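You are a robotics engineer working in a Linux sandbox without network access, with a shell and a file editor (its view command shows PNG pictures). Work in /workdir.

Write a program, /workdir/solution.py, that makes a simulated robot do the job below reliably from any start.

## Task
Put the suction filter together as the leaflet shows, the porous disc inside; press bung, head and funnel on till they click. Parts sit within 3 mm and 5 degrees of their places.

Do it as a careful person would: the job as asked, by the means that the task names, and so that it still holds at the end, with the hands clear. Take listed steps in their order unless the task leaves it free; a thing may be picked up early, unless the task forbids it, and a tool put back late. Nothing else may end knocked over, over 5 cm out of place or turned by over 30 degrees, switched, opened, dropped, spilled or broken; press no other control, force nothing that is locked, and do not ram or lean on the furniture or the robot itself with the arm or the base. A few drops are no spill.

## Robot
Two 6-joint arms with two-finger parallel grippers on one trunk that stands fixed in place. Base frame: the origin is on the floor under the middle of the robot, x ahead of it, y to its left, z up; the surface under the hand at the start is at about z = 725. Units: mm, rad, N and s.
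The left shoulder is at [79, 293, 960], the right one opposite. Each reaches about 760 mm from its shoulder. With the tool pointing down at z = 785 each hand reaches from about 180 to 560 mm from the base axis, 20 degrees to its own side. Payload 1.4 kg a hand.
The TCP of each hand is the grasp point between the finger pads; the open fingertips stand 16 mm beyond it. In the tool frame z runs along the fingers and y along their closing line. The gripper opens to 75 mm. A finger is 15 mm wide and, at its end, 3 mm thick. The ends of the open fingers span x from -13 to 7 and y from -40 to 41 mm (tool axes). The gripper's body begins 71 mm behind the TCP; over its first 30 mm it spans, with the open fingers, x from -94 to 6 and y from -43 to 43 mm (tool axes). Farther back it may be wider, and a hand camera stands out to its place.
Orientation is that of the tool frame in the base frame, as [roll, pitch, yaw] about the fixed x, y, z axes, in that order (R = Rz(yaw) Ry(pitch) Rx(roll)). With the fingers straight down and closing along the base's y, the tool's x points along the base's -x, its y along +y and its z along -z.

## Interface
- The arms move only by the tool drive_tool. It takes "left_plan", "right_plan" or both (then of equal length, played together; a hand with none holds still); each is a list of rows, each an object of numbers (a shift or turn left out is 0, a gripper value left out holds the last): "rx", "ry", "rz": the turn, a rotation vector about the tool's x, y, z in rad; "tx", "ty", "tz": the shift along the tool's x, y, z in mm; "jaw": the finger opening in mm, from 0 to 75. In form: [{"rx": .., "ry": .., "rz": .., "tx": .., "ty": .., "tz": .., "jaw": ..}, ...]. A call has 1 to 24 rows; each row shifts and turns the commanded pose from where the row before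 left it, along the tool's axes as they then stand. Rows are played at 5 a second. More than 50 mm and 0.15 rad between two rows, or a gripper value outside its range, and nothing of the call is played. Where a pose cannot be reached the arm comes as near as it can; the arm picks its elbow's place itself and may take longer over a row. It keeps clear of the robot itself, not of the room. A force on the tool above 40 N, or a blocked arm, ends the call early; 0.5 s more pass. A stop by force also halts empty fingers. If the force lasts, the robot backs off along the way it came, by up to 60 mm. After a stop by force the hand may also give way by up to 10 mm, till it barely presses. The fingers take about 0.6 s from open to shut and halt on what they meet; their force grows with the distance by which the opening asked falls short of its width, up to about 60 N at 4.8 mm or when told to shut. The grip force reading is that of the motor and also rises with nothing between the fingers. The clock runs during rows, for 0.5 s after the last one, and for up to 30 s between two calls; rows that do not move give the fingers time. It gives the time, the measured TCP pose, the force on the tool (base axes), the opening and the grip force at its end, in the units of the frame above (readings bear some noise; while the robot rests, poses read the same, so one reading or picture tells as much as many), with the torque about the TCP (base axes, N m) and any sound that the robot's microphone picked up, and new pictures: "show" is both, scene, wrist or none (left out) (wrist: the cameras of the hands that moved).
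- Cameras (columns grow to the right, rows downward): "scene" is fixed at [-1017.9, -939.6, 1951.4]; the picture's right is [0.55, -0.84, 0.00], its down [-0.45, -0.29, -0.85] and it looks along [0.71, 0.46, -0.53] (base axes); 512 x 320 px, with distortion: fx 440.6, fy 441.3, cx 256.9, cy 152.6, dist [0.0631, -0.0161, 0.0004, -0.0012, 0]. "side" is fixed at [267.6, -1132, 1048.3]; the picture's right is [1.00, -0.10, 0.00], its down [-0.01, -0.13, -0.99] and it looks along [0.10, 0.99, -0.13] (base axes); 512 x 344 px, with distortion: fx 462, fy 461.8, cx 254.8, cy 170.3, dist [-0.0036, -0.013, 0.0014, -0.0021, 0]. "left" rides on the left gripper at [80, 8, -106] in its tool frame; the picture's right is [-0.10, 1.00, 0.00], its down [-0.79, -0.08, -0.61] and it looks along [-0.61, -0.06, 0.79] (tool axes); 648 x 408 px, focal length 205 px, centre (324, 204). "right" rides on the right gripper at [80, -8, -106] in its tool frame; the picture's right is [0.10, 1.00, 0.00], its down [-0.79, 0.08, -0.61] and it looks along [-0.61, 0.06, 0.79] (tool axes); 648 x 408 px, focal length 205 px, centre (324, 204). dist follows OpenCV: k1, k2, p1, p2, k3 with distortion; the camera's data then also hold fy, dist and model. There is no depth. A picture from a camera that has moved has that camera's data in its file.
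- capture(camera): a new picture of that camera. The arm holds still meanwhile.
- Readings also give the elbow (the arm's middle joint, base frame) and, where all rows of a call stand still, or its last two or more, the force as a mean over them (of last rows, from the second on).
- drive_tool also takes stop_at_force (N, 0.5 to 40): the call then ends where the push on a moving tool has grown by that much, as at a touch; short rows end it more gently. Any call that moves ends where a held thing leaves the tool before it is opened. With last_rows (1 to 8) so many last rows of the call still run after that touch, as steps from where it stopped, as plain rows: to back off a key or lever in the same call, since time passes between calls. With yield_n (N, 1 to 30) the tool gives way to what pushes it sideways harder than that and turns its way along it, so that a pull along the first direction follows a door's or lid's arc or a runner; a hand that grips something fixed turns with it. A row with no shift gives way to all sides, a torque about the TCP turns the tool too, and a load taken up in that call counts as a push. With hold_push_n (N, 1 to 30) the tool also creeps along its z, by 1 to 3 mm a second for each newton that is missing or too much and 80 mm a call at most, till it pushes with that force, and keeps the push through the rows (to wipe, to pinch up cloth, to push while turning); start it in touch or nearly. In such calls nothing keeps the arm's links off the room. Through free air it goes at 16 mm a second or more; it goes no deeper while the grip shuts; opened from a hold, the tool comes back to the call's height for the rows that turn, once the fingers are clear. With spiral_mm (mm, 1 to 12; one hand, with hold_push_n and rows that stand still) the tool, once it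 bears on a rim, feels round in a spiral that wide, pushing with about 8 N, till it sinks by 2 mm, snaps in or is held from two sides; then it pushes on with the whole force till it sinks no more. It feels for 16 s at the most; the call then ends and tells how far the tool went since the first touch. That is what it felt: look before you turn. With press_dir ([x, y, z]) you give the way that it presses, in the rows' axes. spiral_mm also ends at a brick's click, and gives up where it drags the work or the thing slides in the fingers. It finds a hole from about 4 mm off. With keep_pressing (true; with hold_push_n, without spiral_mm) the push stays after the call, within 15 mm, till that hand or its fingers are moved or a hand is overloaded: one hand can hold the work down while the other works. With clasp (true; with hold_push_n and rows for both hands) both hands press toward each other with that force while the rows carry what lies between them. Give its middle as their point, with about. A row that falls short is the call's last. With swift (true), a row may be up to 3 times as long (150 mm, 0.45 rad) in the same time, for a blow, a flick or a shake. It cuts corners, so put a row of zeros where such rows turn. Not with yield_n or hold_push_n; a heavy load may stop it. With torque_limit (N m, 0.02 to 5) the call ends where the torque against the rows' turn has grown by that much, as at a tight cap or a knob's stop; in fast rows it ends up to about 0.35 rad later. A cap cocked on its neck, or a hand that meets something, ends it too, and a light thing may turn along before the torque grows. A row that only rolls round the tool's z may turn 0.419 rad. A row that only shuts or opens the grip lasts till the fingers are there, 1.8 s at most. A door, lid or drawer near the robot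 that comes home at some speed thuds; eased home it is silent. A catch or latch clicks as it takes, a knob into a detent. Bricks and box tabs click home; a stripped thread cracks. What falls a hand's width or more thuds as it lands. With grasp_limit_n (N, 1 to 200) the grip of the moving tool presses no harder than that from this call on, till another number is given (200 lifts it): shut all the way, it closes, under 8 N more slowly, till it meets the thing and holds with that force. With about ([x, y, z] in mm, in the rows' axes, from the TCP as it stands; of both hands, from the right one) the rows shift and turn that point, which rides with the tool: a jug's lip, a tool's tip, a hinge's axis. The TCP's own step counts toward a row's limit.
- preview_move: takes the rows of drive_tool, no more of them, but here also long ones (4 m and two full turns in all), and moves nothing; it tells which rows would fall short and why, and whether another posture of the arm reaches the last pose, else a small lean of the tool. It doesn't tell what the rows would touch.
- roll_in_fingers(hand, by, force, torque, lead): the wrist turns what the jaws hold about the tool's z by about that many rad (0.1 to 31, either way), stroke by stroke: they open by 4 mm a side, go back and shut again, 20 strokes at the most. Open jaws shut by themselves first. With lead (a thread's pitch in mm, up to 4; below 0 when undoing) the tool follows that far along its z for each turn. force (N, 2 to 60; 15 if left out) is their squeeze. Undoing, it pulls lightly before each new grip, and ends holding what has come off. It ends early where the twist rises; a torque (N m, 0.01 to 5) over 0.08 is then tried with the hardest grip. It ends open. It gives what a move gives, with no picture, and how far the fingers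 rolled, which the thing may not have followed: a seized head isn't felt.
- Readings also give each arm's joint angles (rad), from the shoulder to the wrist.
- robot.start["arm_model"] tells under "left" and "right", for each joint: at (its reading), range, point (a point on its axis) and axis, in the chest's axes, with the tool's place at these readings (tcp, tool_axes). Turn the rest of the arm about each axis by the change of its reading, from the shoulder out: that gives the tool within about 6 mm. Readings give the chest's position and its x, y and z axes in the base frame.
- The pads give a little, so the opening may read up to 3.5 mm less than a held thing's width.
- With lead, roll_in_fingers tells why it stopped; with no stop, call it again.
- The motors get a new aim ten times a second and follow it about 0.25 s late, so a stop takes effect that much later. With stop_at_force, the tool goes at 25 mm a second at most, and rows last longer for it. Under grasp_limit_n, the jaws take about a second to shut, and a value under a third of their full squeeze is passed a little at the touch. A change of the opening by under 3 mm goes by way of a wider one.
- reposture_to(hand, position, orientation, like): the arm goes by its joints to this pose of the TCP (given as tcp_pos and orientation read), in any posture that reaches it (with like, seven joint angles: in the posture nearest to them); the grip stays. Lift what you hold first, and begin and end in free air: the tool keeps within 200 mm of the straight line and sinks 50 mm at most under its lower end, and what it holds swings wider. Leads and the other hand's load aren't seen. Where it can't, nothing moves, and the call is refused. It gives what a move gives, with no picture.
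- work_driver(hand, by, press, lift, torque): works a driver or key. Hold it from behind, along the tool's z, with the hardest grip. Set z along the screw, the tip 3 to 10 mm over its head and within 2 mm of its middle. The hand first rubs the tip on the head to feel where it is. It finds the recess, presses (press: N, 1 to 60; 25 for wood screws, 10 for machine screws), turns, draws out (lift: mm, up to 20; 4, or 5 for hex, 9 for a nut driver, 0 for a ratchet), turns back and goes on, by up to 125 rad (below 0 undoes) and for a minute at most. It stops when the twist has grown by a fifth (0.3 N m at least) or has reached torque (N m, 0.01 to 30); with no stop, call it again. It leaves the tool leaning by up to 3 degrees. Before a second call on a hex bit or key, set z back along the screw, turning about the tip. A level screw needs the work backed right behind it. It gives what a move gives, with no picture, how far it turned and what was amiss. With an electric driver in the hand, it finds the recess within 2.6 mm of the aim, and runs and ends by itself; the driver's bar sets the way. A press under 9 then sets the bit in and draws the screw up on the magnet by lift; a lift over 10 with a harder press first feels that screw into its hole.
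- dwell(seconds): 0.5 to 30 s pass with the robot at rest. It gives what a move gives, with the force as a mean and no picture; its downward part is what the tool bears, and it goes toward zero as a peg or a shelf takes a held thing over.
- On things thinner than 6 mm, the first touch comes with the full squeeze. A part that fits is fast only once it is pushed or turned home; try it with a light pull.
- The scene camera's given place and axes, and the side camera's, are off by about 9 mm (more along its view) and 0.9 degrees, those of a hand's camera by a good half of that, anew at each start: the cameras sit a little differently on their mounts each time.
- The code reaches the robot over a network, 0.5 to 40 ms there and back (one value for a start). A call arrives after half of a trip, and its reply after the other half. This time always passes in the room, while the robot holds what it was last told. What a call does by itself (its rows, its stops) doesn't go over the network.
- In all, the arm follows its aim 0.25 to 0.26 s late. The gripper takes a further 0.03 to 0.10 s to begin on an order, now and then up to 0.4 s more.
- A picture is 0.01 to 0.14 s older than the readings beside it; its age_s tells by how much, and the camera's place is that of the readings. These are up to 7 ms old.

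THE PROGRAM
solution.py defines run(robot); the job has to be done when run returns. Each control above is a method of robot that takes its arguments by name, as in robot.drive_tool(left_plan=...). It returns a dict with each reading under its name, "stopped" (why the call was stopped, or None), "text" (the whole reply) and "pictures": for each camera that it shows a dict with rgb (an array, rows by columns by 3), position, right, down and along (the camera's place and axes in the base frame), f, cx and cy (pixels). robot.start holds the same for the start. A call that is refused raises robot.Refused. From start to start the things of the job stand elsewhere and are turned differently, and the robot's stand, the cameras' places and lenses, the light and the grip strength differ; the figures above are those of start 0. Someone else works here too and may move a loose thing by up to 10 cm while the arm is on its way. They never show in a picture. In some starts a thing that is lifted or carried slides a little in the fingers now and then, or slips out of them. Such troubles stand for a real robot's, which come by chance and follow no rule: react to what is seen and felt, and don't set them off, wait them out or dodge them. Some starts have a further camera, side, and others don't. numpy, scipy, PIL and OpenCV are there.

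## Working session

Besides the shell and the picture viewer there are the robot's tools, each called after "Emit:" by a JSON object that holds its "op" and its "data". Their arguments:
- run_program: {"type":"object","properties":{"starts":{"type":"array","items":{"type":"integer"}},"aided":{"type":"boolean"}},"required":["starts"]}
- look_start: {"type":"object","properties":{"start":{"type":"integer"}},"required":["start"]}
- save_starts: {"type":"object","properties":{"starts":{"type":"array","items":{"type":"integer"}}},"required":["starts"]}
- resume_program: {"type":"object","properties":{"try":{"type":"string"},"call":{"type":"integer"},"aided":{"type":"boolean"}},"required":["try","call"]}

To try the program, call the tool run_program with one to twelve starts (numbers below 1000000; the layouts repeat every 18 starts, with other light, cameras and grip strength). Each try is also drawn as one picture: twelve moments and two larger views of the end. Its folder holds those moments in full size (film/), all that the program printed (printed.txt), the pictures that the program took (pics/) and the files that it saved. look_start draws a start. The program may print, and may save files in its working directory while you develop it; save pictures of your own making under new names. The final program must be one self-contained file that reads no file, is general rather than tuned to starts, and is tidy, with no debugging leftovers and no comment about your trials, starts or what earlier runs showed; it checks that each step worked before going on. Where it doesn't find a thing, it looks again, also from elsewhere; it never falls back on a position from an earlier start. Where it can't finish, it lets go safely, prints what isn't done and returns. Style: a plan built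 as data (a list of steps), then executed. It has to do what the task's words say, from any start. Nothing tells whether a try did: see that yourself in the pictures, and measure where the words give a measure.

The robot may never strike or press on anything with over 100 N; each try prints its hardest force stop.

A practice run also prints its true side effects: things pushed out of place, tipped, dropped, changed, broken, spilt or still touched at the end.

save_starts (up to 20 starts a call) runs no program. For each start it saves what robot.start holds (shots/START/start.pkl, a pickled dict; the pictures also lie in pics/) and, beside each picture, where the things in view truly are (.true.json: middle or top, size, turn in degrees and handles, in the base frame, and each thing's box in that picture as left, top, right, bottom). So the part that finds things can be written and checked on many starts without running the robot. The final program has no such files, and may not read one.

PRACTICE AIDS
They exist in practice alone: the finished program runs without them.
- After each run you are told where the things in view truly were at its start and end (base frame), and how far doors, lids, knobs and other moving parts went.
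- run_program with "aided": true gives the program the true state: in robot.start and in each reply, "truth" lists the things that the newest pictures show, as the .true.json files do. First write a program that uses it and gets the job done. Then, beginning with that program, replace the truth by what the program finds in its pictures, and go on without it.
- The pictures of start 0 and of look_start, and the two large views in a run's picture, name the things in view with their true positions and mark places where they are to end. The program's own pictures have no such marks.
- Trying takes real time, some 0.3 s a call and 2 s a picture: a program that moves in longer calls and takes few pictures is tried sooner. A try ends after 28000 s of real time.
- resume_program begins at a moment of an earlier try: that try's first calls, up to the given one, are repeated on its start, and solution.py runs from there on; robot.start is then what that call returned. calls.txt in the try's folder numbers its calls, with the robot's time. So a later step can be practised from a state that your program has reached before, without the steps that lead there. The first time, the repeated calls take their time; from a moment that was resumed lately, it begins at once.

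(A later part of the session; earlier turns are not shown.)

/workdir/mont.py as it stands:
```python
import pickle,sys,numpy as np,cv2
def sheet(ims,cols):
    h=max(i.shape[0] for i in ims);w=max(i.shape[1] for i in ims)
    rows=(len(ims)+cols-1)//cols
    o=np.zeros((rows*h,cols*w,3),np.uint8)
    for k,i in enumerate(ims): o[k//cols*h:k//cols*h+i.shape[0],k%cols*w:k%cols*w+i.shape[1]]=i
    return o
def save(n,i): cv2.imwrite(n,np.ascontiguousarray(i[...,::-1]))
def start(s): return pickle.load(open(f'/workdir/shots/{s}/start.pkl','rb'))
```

View /workdir/v/a.png

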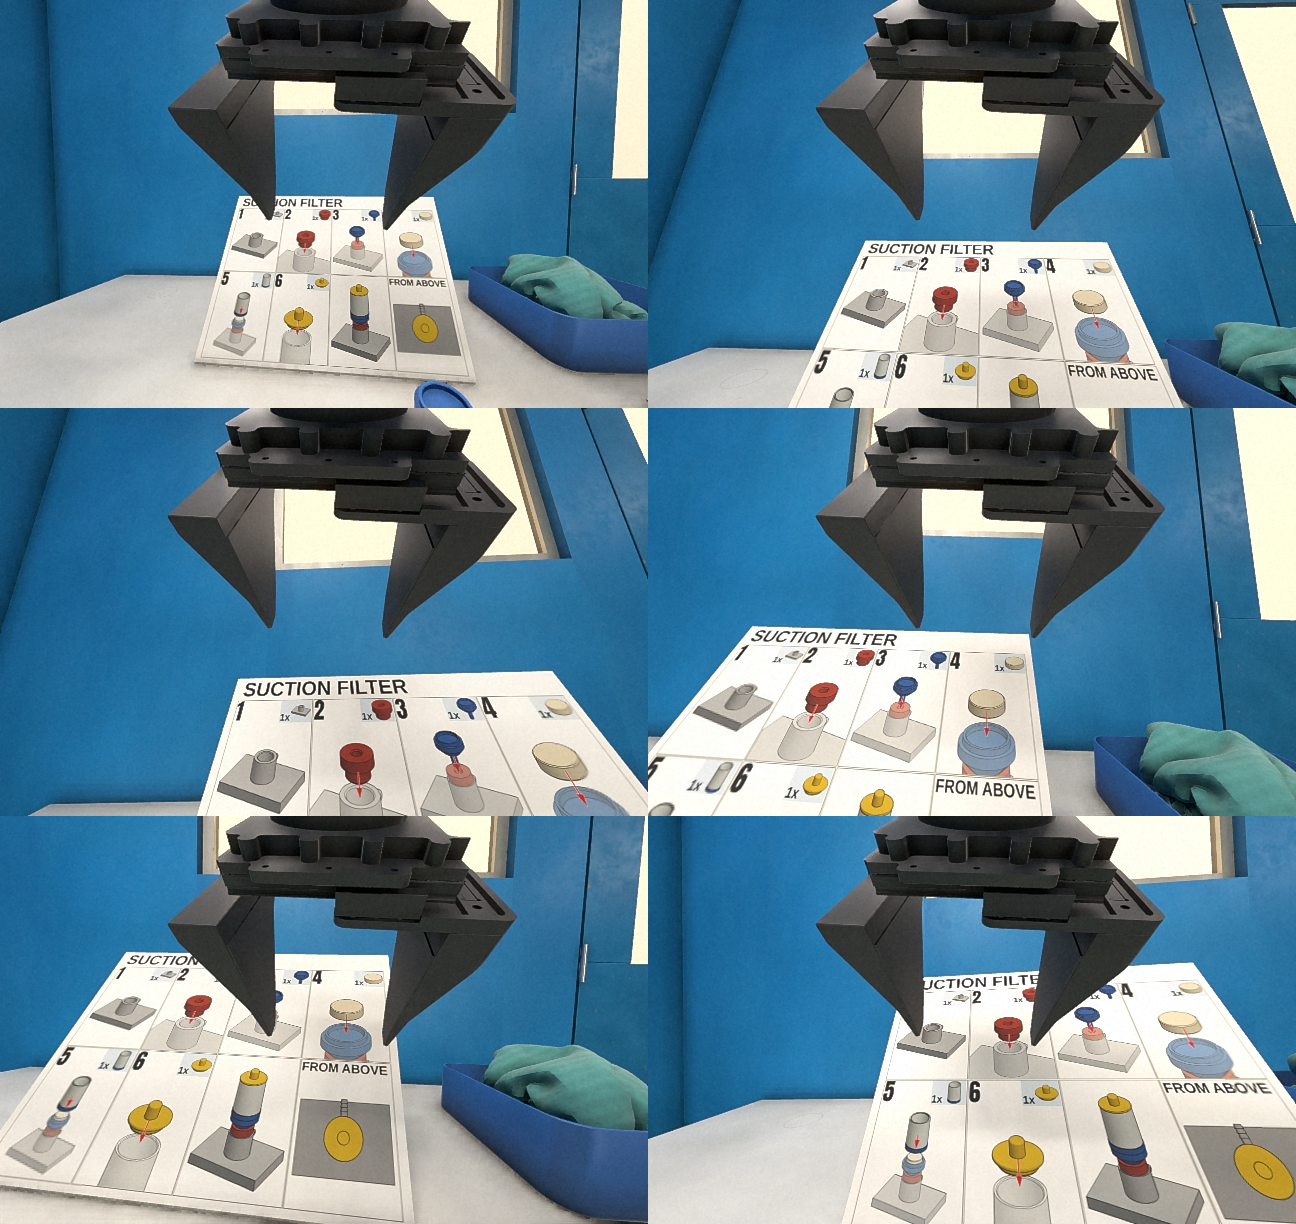

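View /workdir/v/b.png

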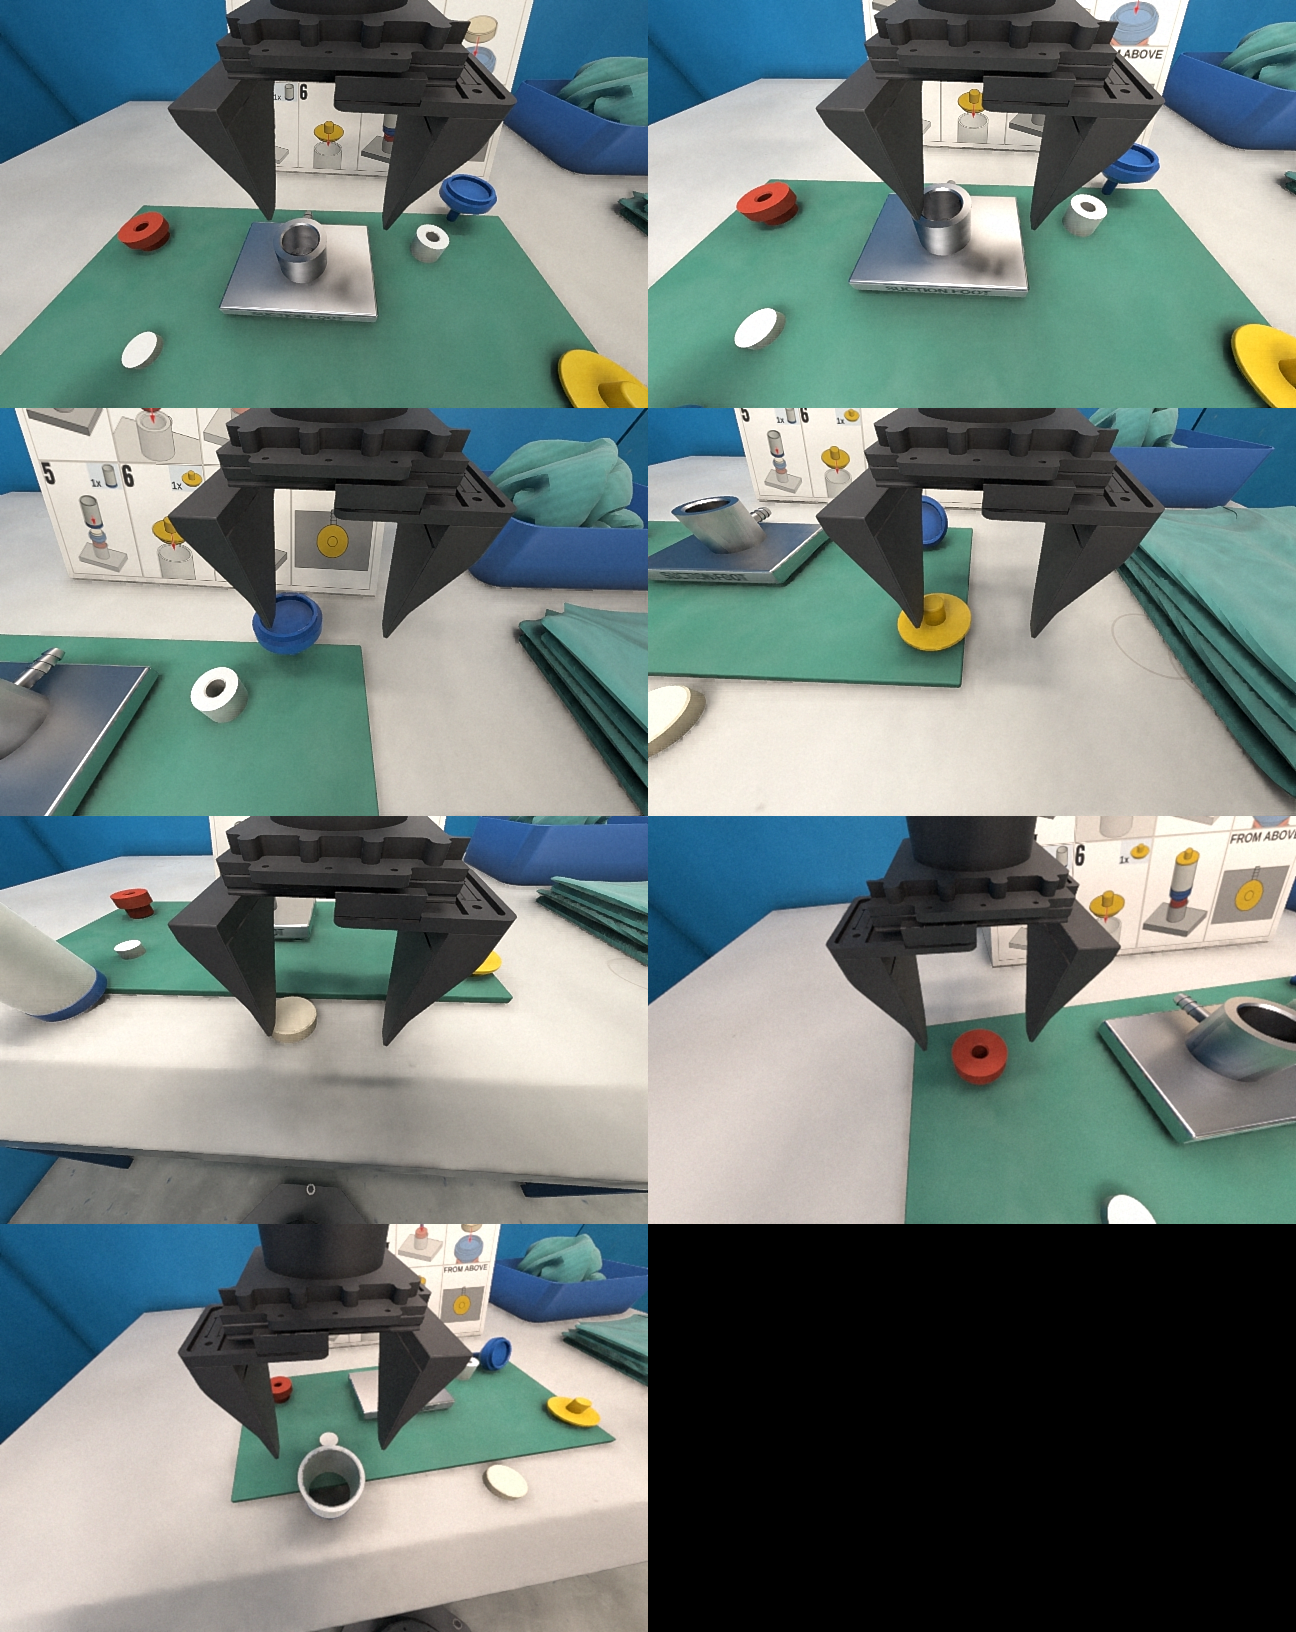

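```bash
cd /workdir; mkdir -p dev; cat > dev/base.py <<'E'
import numpy as np, pickle, os, sys, time
from scipy.spatial.transform import Rotation as Rot
DOWN=np.diag([-1.,1,-1])
def Rz(a): return Rot.from_euler('z',a,degrees=True).as_matrix()
def Ry(a): return Rot.from_euler('y',a,degrees=True).as_matrix()
def Rx(a): return Rot.from_euler('x',a,degrees=True).as_matrix()
def rv(w): return Rot.from_rotvec(w).as_matrix()
def lg(R): return Rot.from_matrix(R).as_rotvec()
def pose(r,h): return np.array(r[h+'_tcp_pos']),Rot.from_euler('xyz',r[h+'_orientation']).as_matrix()
J=[0,1,3,4,5,6]
class Kin:
    def __init__(s,start,h):
        m=start['arm_model'][h]; c=np.array(start['chest position'])
        s.at=np.array(m['at'])[J]; s.rng=np.array(m['range'])[J]; s.pt=np.array(m['point'])[J]+c
        s.ax=np.array(m['axis'])[J]; s.ax/=np.linalg.norm(s.ax,axis=1)[:,None]
        s.tcp=np.array(m['tcp'])+c; s.R=Rot.from_matrix(np.array(m['tool_axes']).T).as_matrix()
    def fk(s,q,jac=False):
        R=np.eye(3);t=np.zeros(3);A=[];P=[]
        for i in range(6):
            A.append(R@s.ax[i]);P.append(R@s.pt[i]+t)
            Ri=rv(s.ax[i]*(q[i]-s.at[i])); t=t+R@(s.pt[i]-Ri@s.pt[i]); R=R@Ri
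        p=R@s.tcp+t
        if jac:
            A=np.array(A);P=np.array(P)
            return p,R@s.R,np.vstack([np.cross(A,p-P).T,A.T]),P,A
        return p,R@s.R
    def ik(s,p,R,q=None):
        q=s.at.copy() if q is None else q.copy()
        for _ in range(60):
            a,B,Jm,_,_=s.fk(q,True)
            e=np.r_[p-a,200*lg(R@B.T)]; Jm=Jm.copy(); Jm[3:]*=200
            if np.linalg.norm(e)<.05: break
            d=np.linalg.solve(Jm.T@Jm+25*np.eye(6),Jm.T@e); d*=min(1,.4/np.abs(d).max())
            q=np.clip(q+d,s.rng[:,0]+.05,s.rng[:,1]-.05)
        return q,np.linalg.norm(e)
def rows(p0,R0,p1,R1,step=30,turn=.12,jaw=None):
    w=Rot.from_matrix(R0.T@R1).as_rotvec()
    n=max(1,int(np.ceil(max(np.linalg.norm(p1-p0)/step,np.linalg.norm(w)/turn))))
    out=[];R=R0
    for i in range(n):
        t=R.T@(p1-p0)/n
        out.append(dict(tx=t[0],ty=t[1],tz=t[2],rx=w[0]/n,ry=w[1]/n,rz=w[2]/n))
        if jaw is not None: out[-1]['jaw']=jaw
        R=R@Rot.from_rotvec(w/n).as_matrix()
    return out
class Rec:
    def __init__(s,robot): s.r=robot; s.start=robot.start; s.Refused=robot.Refused; s.f=open('log.pkl','wb'); s.put('start',{},s.start)
    def put(s,n,k,r): pickle.dump((n,k,r),s.f); s.f.flush()
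    def __getattr__(s,n):
        def f(**k):
            r=getattr(s.r,n)(**k); s.put(n,k,r); return r
        return f
def load(d):
    L=[];f=open(d+'/log.pkl','rb')
    while True:
        try: L.append(pickle.load(f))
        except EOFError: return L
class Bot:
    def __init__(s,robot):
        s.robot=Rec(robot); s.r=robot.start; s.cmd={h:pose(s.r,h) for h in ('left','right')}; s.k={h:Kin(s.r,h) for h in s.cmd}
    def go(s,h,p,R,show=False,still=2,**k):
        p=np.array(p,float)
        q,e=s.k[h].ik(p,R)
        if e>1: print('unreachable',h,p,q.round(2)); return False
        rs=rows(*s.cmd[h],p,R,**k)+[{'tx':0}]*still
        for i in range(0,len(rs),24):
            s.r=r=s.robot.drive_tool(**{h+'_plan':rs[i:i+24]},**({'show':'wrist'} if show and i+24>=len(rs) else {}))
        s.cmd[h]=(p,R)
        a,Q=pose(r,h)
        print(h,r['time'],p,(a-p).round(1),np.degrees(lg(Q@R.T)).round(2),np.degrees(np.array(r[h+'_joint angles'])[J]-q).round(2),r[h+'_wrist_force'],r['stopped'])
        return True
E
cat > solution.py <<'E'
import sys; sys.path.insert(0,'/workdir/dev')
from base import *
def run(robot):
    t0=time.time()
    b=Bot(robot)
    T={t['name']:t for t in robot.start['truth']}
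    c=np.array(T['filter set board']['centre'])
    rng=np.random.default_rng(1)
    b.go('left',[260,400,980],Rz(20)@DOWN); b.go('right',[260,-400,980],Rz(-20)@DOWN)
    for h,sg in (('left',1),('right',-1)):
        n=0
        while n<26:
            p=np.array([c[0]+rng.uniform(-130,100),c[1]+sg*rng.uniform(-60,270),rng.uniform(850,980)])
            az=np.degrees(np.arctan2(p[1]-300*sg,p[0]-60))
            R=Rz(az)@Ry(rng.uniform(-25,20))@Rx(rng.uniform(-15,15))@Rz(rng.uniform(-70,70))@DOWN
            n+=b.go(h,p,R,True)
        p=np.array([c[0],c[1]+sg*150,880]);
        for j in (75,55,35,15,0,75): b.go(h,p,Ry(20)@DOWN,True,jaw=j,still=4) or b.go(h,p,DOWN,True,jaw=j,still=4)
        b.go(h,[260,400*sg,980],Rz(20*sg)@DOWN)
    print(time.time()-t0)
E
```

```text
(no output)
```

Emit:
{"op": "run_program", "data": {"starts": [0,3,11], "aided": true}}

```text
start 0: the program ran to its end; ended at 180 s after 68 calls; force stops 0; side effects: none; picture: runs/003_start0/film.png
truly, at the start (base frame, mm): porous disc middle [286.0, -27.0, 731.0], turned 170.0 degrees; funnel lid middle [364.0, -186.0, 747.0], turned 78.0 degrees; rubber bung middle [484.0, 229.0, 747.0], turned -126.0 degrees; filter head middle [535.0, -143.0, 761.0], turned 152.0 degrees; filter funnel middle [299.0, 176.0, 768.0], turned 101.0 degrees; suction foot middle [457.0, 40.0, 762.0], turned -90.0 degrees; filter set board middle [430.0, 40.0, 743.0], turned -90.0 degrees; suction filter leaflet middle [729.0, -31.0, 858.0], turned -93.0 degrees
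truly, at the end (base frame, mm): porous disc middle [286.0, -27.0, 731.0], turned 170.0 degrees; funnel lid middle [364.0, -186.0, 747.0], turned 78.0 degrees; rubber bung middle [484.0, 229.0, 747.0], turned -126.0 degrees; filter head middle [535.0, -143.0, 761.0], turned 152.0 degrees; filter funnel middle [299.0, 176.0, 768.0], turned 101.0 degrees; folded teal t-shirt middle [424.0, -519.0, 754.0], turned -89.0 degrees; folded teal t-shirt middle [441.0, -514.0, 734.0], turned -91.0 degrees
3787467 976.63747583] [-1.  -2.8 -3.2] [-1.03 -0.01  0.84] [-0.03  0.2   0.25  0.18  0.53 -0.95] [2.0, 2.1, 2.1] None
unreachable right [321.09438954  30.70131835 978.91920548] [0.75 0.94 0.48 1.49 1.4  0.95]
unreachable right [456.73084411 -45.17903821 904.13459331] [ 0.61  1.3   0.08  1.49  1.67 -0.  ]
right 156.9 [359.96668602 -29.1633433  919.33240278] [-2.2 -0.5 -2.8] [-0.22  0.59 -0.11] [ 0.01  0.21  0.23  0.21 -0.21  0.19] [2.6, 2.6, 0.9] None
right 159.6 [ 408.73203506 -164.00130944  933.5835148 ] [ 1.9 -2.7 -1. ] [-0.37 -0.91  0.65] [-0.19 -0.33  0.37 -0.74  0.51 -0.93] [-3.3, 0.5, -1.3] None
right 161.8 [323.93909809 -29.92932041 867.83469422] [-2.3 -0.6  0.3] [-0.05  0.15  0.6 ] [ 0.19 -0.18  0.33 -0.03 -0.09 -0.51] [-0.7, -0.4, 0.3] None
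unreachable right [464.69241878 -83.65802953 905.01365926] [0.38 1.31 0.08 1.49 1.41 0.58]
right 163.9 [ 338.3141306  -202.12701329  870.44274551] [ 1.7  2.5 -0.5] [ 0.32 -0.51 -0.43] [ 0.15  0.02 -0.04 -0.53 -0.3   0.5 ] [2.8, 1.9, -0.9] None
right 165.9 [ 427.35666857 -205.56817525  850.2673896 ] [-0.7 -2.  -1.5] [-0.43  0.54 -0.42] [-0.13  0.36 -0.35  0.52  0.51  0.13] [1.6, 0.4, -1.0] None
unreachable right [ 430. -110.  880.] [0.39 1.36 0.11 1.49 1.44 0.37]
right 168.1 [ 430. -110.  880.] [1.3 0.  0.5] [ 0.32 -0.63  0.49] [-0.09 -0.43  0.66 -0.84 -0.11 -0.55] [-0.9, -0.2, 0.1] None
unreachable right [ 430. -110.  880.] [0.39 1.36 0.11 1.49 1.44 0.37]
right 169.8 [ 430. -110.  880.] [1.4 0.1 0.5] [ 0.32 -0.63  0.49] [-0.09 -0.43  0.54 -0.84 -0.11 -0.55] [-4.5, -2.4, -0.9] None
unreachable right [ 430. -110.  880.] [0.39 1.36 0.11 1.49 1.44 0.37]
right 171.6 [ 430. -110.  880.] [ 1.5 -0.4  0.3] [ 0.32 -0.51  0.38] [-0.15 -0.31  0.43 -0.73 -0.11 -0.55] [0.3, -0.4, 0.3] None
unreachable right [ 430. -110.  880.] [0.39 1.36 0.11 1.49 1.44 0.37]
right 173.4 [ 430. -110.  880.] [ 1.6 -0.2  0.2] [ 0.32 -0.51  0.38] [-0.09 -0.25  0.37 -0.73 -0.11 -0.55] [-4.5, -0.8, -1.2] None
unreachable right [ 430. -110.  880.] [0.39 1.36 0.11 1.49 1.44 0.37]
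right 175.1 [ 430. -110.  880.] [ 1.6 -0.1  0.1] [ 0.32 -0.51  0.38] [-0.09 -0.25  0.26 -0.62 -0.11 -0.55] [-3.4, -2.3, -0.5] None
unreachable right [ 430. -110.  880.] [0.39 1.36 0.11 1.49 1.44 0.37]
right 177.1 [ 430. -110.  880.] [ 1.5 -0.3 -0.2] [ 0.32 -0.4   0.44] [-0.15 -0.25  0.37 -0.62 -0.11 -0.55] [0.6, 0.3, 0.3] None
right 180.5 [ 260. -400.  980.] [ 2.3 -1.4 -2.7] [-0.49 -0.25 -0.43] [ 0.09  0.26  0.36 -0.95  0.3   0.49] [-0.7, -0.3, -0.7] None
276.9178252220154

start 3: the program ran to its end; ended at 177 s after 68 calls; force stops 0; side effects: none; picture: runs/003_start3/film.png
truly, at the start (base frame, mm): porous disc middle [233.0, 133.0, 731.0], turned 70.0 degrees; funnel lid middle [315.0, -282.0, 747.0], turned 150.0 degrees; rubber bung middle [400.0, 55.0, 747.0], turned 158.0 degrees; filter head middle [455.0, -230.0, 761.0], turned -164.0 degrees; filter funnel middle [226.0, -75.0, 762.0], turned 8.0 degrees; suction foot middle [407.0, -60.0, 762.0], turned -90.0 degrees; filter set board middle [380.0, -60.0, 743.0], turned -90.0 degrees; suction filter leaflet middle [658.0, -128.0, 858.0], turned -87.0 degrees
truly, at the end (base frame, mm): porous disc middle [233.0, 133.0, 731.0], turned 70.0 degrees; funnel lid middle [315.0, -282.0, 747.0], turned 150.0 degrees; rubber bung middle [400.0, 55.0, 747.0], turned 158.0 degrees; filter head middle [455.0, -230.0, 761.0], turned -164.0 degrees; filter funnel middle [226.0, -75.0, 762.0], turned 8.0 degrees; folded teal t-shirt middle [374.0, -619.0, 754.0], turned -89.0 degrees; folded teal t-shirt middle [391.0, -614.0, 734.0], turned -91.0 degrees; suction foot middle [407.0, -60.0, 762.0], turned -90.0 degrees; filter set board middle [380.0, -60.0, 743.0], turned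 -90.0 degrees
19] [ 2.2 -1.2 -1. ] [-0.2  -0.67  0.55] [-0.15 -0.12  0.35 -0.67  0.56 -0.74] [-1.8, -2.1, -0.6] None
right 139.3 [ 299.02787558 -256.93152148  886.12029356] [ 2.9 -1.3 -1.4] [-0.01 -0.34  0.83] [-0.02  0.41 -0.33 -0.31  0.34 -0.76] [-2.0, -0.6, 0.2] None
right 141.1 [ 290.10829758 -160.1173076   898.91864902] [-2.   0.2 -0.9] [0.37 0.8  0.76] [-0.08  0.41 -0.11  0.25 -0.66 -0.9 ] [1.3, 0.6, 0.4] None
unreachable right [441.61179683 -17.05239991 957.5873713 ] [ 0.6   1.2   0.08  1.49  1.36 -0.43]
right 144.8 [ 286.94343584 -145.83670578  907.12624582] [ 0.8  2.4 -1.7] [ 0.54  0.47 -0.57] [-0.23  0.65 -0.44 -0.17 -0.77  0.34] [2.0, 1.1, 0.2] None
right 147.2 [ 296.89869742 -116.60575679  920.63074347] [-2.   0.3 -1.4] [ 0.12  0.77 -0.41] [-0.02  0.33 -0.12  0.24 -0.76  0.36] [2.5, 2.8, -0.2] None
right 149.5 [ 408.99794249 -274.90157567  896.46989702] [15.6  0.5 -4.6] [-0.1  -3.69 -0.07] [ 0.    0.14 -0.25 -3.58  0.52  0.2 ] [-3.9, -0.3, -0.8] None
right 153.5 [ 295.40067805 -157.46592728  900.16036923] [ 0.4  1.7 -1.8] [0.44 0.01 0.52] [ 0.08  0.25  0.13 -0.62 -0.43 -0.52] [2.3, 0.8, 0.0] None
right 155.3 [ 359.62181497 -211.02573905  899.9220044 ] [ 3.   0.7 -1.8] [-0.16 -1.16 -0.36] [ 0.11 -0.31  0.41 -1.21  0.28  0.5 ] [-4.2, -1.4, -0.4] None
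right 159.4 [ 437.19649977 -154.007635    885.51818175] [-1.4 -0.1 -1.5] [-0.63  0.48 -0.46] [ 0.24  0.43 -0.25  0.38  0.59  0.5 ] [-2.2, 0.1, -0.9] None
right 162.0 [398.63448614 -91.9934323  942.47797568] [0.5 3.  0.5] [ 0.62 -0.01  0.75] [ 0.04  0.05 -0.09 -0.27 -0.58 -0.57] [-2.0, -2.6, -0.8] None
right 164.9 [ 380. -210.  880.] [ 5.7 -0.8 -3.4] [ 0.21 -1.84  0.94] [-0.07 -0.29  0.38 -1.89  0.42 -0.84] [-3.4, -0.6, -0.1] None
right 166.6 [ 380. -210.  880.] [ 7.5  0.1 -4.9] [ 0.21 -1.89  0.94] [ 0.05  0.22 -0.14 -2.    0.42 -0.73] [-4.0, -1.8, -0.1] None
right 168.4 [ 380. -210.  880.] [ 7.6 -0.1 -4.7] [ 0.1  -1.89  0.58] [-0.07  0.11 -0.14 -1.89  0.42 -0.44] [-0.3, 0.2, 0.3] None
right 170.1 [ 380. -210.  880.] [ 6.2 -0.6 -4.9] [ 0.2  -1.61  0.42] [-0.18  0.11  0.15 -1.89  0.31 -0.44] [1.8, 0.9, -0.4] None
right 171.9 [ 380. -210.  880.] [ 6.1 -0.5 -5.2] [ 0.2  -1.61  0.42] [-0.18  0.11  0.15 -2.    0.31 -0.44] [-2.1, -0.4, -0.5] None
right 174.2 [ 380. -210.  880.] [ 4.9 -0.2 -5.6] [ 0.2  -1.38  0.42] [-0.07  0.11  0.38 -1.89  0.31 -0.44] [-0.3, -0.4, -0.9] None
right 176.9 [ 260. -400.  980.] [ 2.9  0.6 -1.8] [ 0.01  0.12 -0.49] [ 0.26  0.66 -0.15 -0.33  0.01  0.77] [1.5, -1.6, 0.6] None
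266.74538373947144

start 11: the program ran to its end; ended at 181 s after 68 calls; force stops 0; side effects: none; picture: runs/003_start11/film.png
truly, at the start (base frame, mm): porous disc middle [510.0, 181.0, 735.0], turned 88.0 degrees; funnel lid middle [420.0, -181.0, 747.0], turned 93.0 degrees; rubber bung middle [241.0, 83.0, 744.0], turned -87.0 degrees; filter head middle [283.0, -19.0, 761.0], turned 51.0 degrees; filter funnel middle [327.0, 225.0, 770.0], turned 117.0 degrees; suction foot middle [407.0, 40.0, 762.0], turned -90.0 degrees; filter set board middle [380.0, 40.0, 743.0], turned -90.0 degrees; suction filter leaflet middle [689.0, 62.0, 858.0], turned -88.0 degrees
truly, at the end (base frame, mm): porous disc middle [510.0, 181.0, 735.0], turned 88.0 degrees; funnel lid middle [420.0, -181.0, 747.0], turned 93.0 degrees; rubber bung middle [241.0, 83.0, 744.0], turned -87.0 degrees; filter head middle [283.0, -19.0, 761.0], turned 51.0 degrees; filter funnel middle [327.0, 225.0, 770.0], turned 117.0 degrees; folded teal t-shirt middle [374.0, -519.0, 754.0], turned -89.0 degrees; folded teal t-shirt middle [391.0, -514.0, 734.0], turned -91.0 degrees
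1173076  898.91864902] [-3.8 -0.9 -1. ] [0.15 0.87 0.76] [-0.01 -0.02  0.5   0.19 -0.6  -0.72] [0.8, -0.6, -1.0] None
unreachable right [441.61179683  82.94760009 957.5873713 ] [ 0.75  1.24  0.08  1.49  1.35 -0.43]
right 151.5 [286.94343584 -45.83670578 907.12624582] [-1.2  0.7 -1.4] [ 0.16  0.36 -0.79] [-0.01  0.22  0.04 -0.11 -0.43  0.69] [0.7, -0.7, -0.8] None
right 153.9 [296.89869742 -16.60575679 920.63074347] [-1.9 -0.2 -1.5] [-0.15  0.73 -0.69] [-0.03  0.42 -0.4   0.61 -0.63  0.68] [1.5, 2.1, -0.1] None
unreachable right [ 408.99794249 -174.90157567  896.46989702] [ 0.37  0.8   1.09  1.49  1.4  -1.14]
right 158.6 [295.40067805 -57.46592728 900.16036923] [-0.2 -1.4 -1.4] [-0.57  0.06  0.8 ] [ 0.16  0.2   0.05  0.14  0.5  -0.56] [2.2, 2.2, -0.4] None
unreachable right [ 359.62181497 -111.02573905  899.9220044 ] [0.53 0.86 1.02 1.49 1.63 0.46]
right 163.0 [437.19649977 -54.007635   885.51818175] [0.1 1.  1.9] [ 0.11 -0.41 -0.77] [ 0.16 -0.34  0.21 -0.45  0.3   0.8 ] [-2.8, -1.7, -0.5] None
right 165.6 [398.63448614   8.0065677  942.47797568] [0.2 1.1 1. ] [ 0.3  -0.07  0.76] [ 0.01 -0.16  0.01 -0.24 -0.31 -0.6 ] [-3.5, -3.3, -1.4] None
unreachable right [ 380. -110.  880.] [0.43 0.93 0.98 1.49 1.43 0.4 ]
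right 168.5 [ 380. -110.  880.] [ 0.3 -1.7 -1.5] [-0.49  0.4   0.61] [-0.06  0.63 -0.58  0.55  0.3  -0.69] [1.1, 1.3, -0.1] None
unreachable right [ 380. -110.  880.] [0.43 0.93 0.98 1.49 1.43 0.4 ]
right 170.3 [ 380. -110.  880.] [ 0.5 -1.7 -1.3] [-0.49  0.4   0.61] [-0.06  0.63 -0.63  0.6   0.3  -0.69] [-1.0, -0.3, -0.7] None
unreachable right [ 380. -110.  880.] [0.43 0.93 0.98 1.49 1.43 0.4 ]
right 172.1 [ 380. -110.  880.] [ 0.7 -1.7 -1. ] [-0.49  0.28  0.61] [-0.06  0.63 -0.63  0.6   0.3  -0.69] [0.0, 0.6, -1.4] None
unreachable right [ 380. -110.  880.] [0.43 0.93 0.98 1.49 1.43 0.4 ]
right 173.8 [ 380. -110.  880.] [ 0.3 -1.2 -1.1] [-0.49  0.28  0.61] [ 0.06  0.51 -0.58  0.55  0.3  -0.69] [2.6, 1.3, 0.1] None
unreachable right [ 380. -110.  880.] [0.43 0.93 0.98 1.49 1.43 0.4 ]
right 175.6 [ 380. -110.  880.] [ 0.5 -1.3 -1. ] [-0.49  0.28  0.61] [-0.06  0.51 -0.63  0.55  0.3  -0.69] [0.7, 0.6, -0.7] None
unreachable right [ 380. -110.  880.] [0.43 0.93 0.98 1.49 1.43 0.4 ]
right 177.6 [ 380. -110.  880.] [ 0.6 -1.4 -1. ] [-0.49  0.28  0.61] [-0.06  0.51 -0.63  0.55  0.3  -0.57] [0.4, -0.4, 0.3] None
right 180.7 [ 260. -400.  980.] [-1.7 -1.5  1.3] [-0.24  0.27 -0.49] [-0.3  -0.06 -0.16  0.41  0.29  0.16] [0.0, -0.2, -1.3] None
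272.232079744339
```

```bash
df -h /workdir
```

```text
Filesystem      Size  Used Avail Use% Mounted on
/dev/vda        252G  1.7G   80G   3% /
```

```bash
cd /workdir; cp mont.py dev/; cat > dev/reach.py <<'E'
from base import *
from mont import *
k=Kin(start(0),'right')
print('min outward tilt (deg) by radius (cols) and z; yaw radial')
rs=list(range(160,720,40))
for yaw in (0,90):
  print('    ',*['%7d'%r for r in rs])
  for z in (735,770,800,840,880,920,960,1000):
    o=[]
    for r in rs:
        ok=[t for t in range(-60,91,5) if k.ik(np.array([60+r,-300,z]),Ry(-t)@Rz(yaw)@DOWN)[1]<1]
        o.append('%3d:%3d'%(min(ok),max(ok)) if ok else '   -   ')
    print('%4d'%z,*o)
E
cd dev; time python3 reach.py; python3 -c "
from base import *
from mont import *
ims=[]
for s in (0,3,11):
    L=load(f'../runs/003_start{s}')
    P=[list(r['pictures'].values())[0]['rgb'][::-1,::-1] for n,k,r in L[1:] if r['pictures']]
    ims+=[P[3],P[30],P[62]]
save('../v/a.png',sheet(ims,3))
"
```

```text
min outward tilt (deg) by radius (cols) and z; yaw radial
         160     200     240     280     320     360     400     440     480     520     560     600     640     680
 735 -60: 20 -60: 30 -50: 40 -40: 50 -35: 55 -25: 60 -20: 65 -10: 65   0: 70  10: 75  20: 80  30: 90  40: 90  50: 90
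 770 -60: 20 -55: 30 -50: 40 -40: 50 -35: 60 -25: 60 -15: 65 -10: 70   0: 75  10: 80  20: 85  30: 90  40: 90  50: 90
 800 -60: 25 -55: 35 -45: 40 -40: 50 -30: 65 -25: 65 -15: 70 -10: 75   0: 75  10: 80  20: 85  30: 90  40: 90  50: 90
 840 -60: 35 -50: 40 -40: 45 -35: 55 -25: 65 -20: 70 -10: 75  -5: 80   5: 80  10: 85  20: 90  30: 90  40: 90  50: 90
 880 -50: 50 -40: 50 -35: 55 -25: 60 -20: 70 -15: 80 -10: 80   0: 80   5: 85  15: 90  25: 90  35: 90  40: 90  50: 90
 920 -35: 55 -30: 65 -25: 65 -20: 65 -15: 75 -10: 85  -5: 85   5: 85  10: 90  20: 90  25: 90  35: 90  45: 90  55: 90
 960 -20: 60 -15: 70 -15: 75 -10: 75  -5: 80   0: 90   5: 90  10: 90  15: 90  25: 90  30: 90  40: 90  50: 90  60: 90
1000  -5: 65  -5: 75  -5: 85   0: 85   0: 90   5: 90  10: 90  15: 90  20: 90  30: 90  35: 90  45: 90  50: 90  60: 90
         160     200     240     280     320     360     400     440     480     520     560     600     640     680
 735 -60: 90 -60: 20 -55: 30 -45: 45 -40: 50 -30: 55 -25: 60 -20: 65 -10: 70   0: 75  10: 80  20: 85  30: 90  40: 90
 770 -60: 90 -60: 20 -50: 30 -45: 45 -35: 55 -30: 55 -25: 60 -15: 65 -10: 70   0: 75  10: 80  20: 90  30: 90  40: 90
 800 -60: 90 -55: 25 -45: 35 -40: 45 -35: 55 -25: 60 -20: 65 -15: 70 -10: 75   0: 80  10: 85  20: 90  30: 90  40: 90
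 840 -55: 90 -45: 30 -40: 40 -35: 45 -30: 60 -25: 65 -15: 70 -10: 70  -5: 75   5: 80  10: 85  20: 90  30: 90  40: 90
 880 -45: 90 -40: 40 -35: 45 -30: 50 -25: 60 -20: 70 -15: 75  -5: 75   0: 80   5: 85  15: 90  25: 90  30: 90  45: 90
 920 -30: 90 -25: 55 -25: 55 -20: 60 -15: 65 -10: 75  -5: 80  -5: 80   5: 85  10: 90  15: 90  25: 90  35: 90  45: 90
 960 -15: 90 -15: 65 -15: 65 -10: 65 -10: 75  -5: 85   0: 85   5: 85  10: 90  15: 90  20: 90  30: 90  40: 90  50: 90
1000   0: 75   0: 70  -5: 75  -5: 75   0: 80   0: 90   5: 90  10: 90  15: 90  20: 90  25: 90  35: 90  45: 90  50: 90
real	0m34.773s
user	0m34.821s
sys	0m0.068s
```

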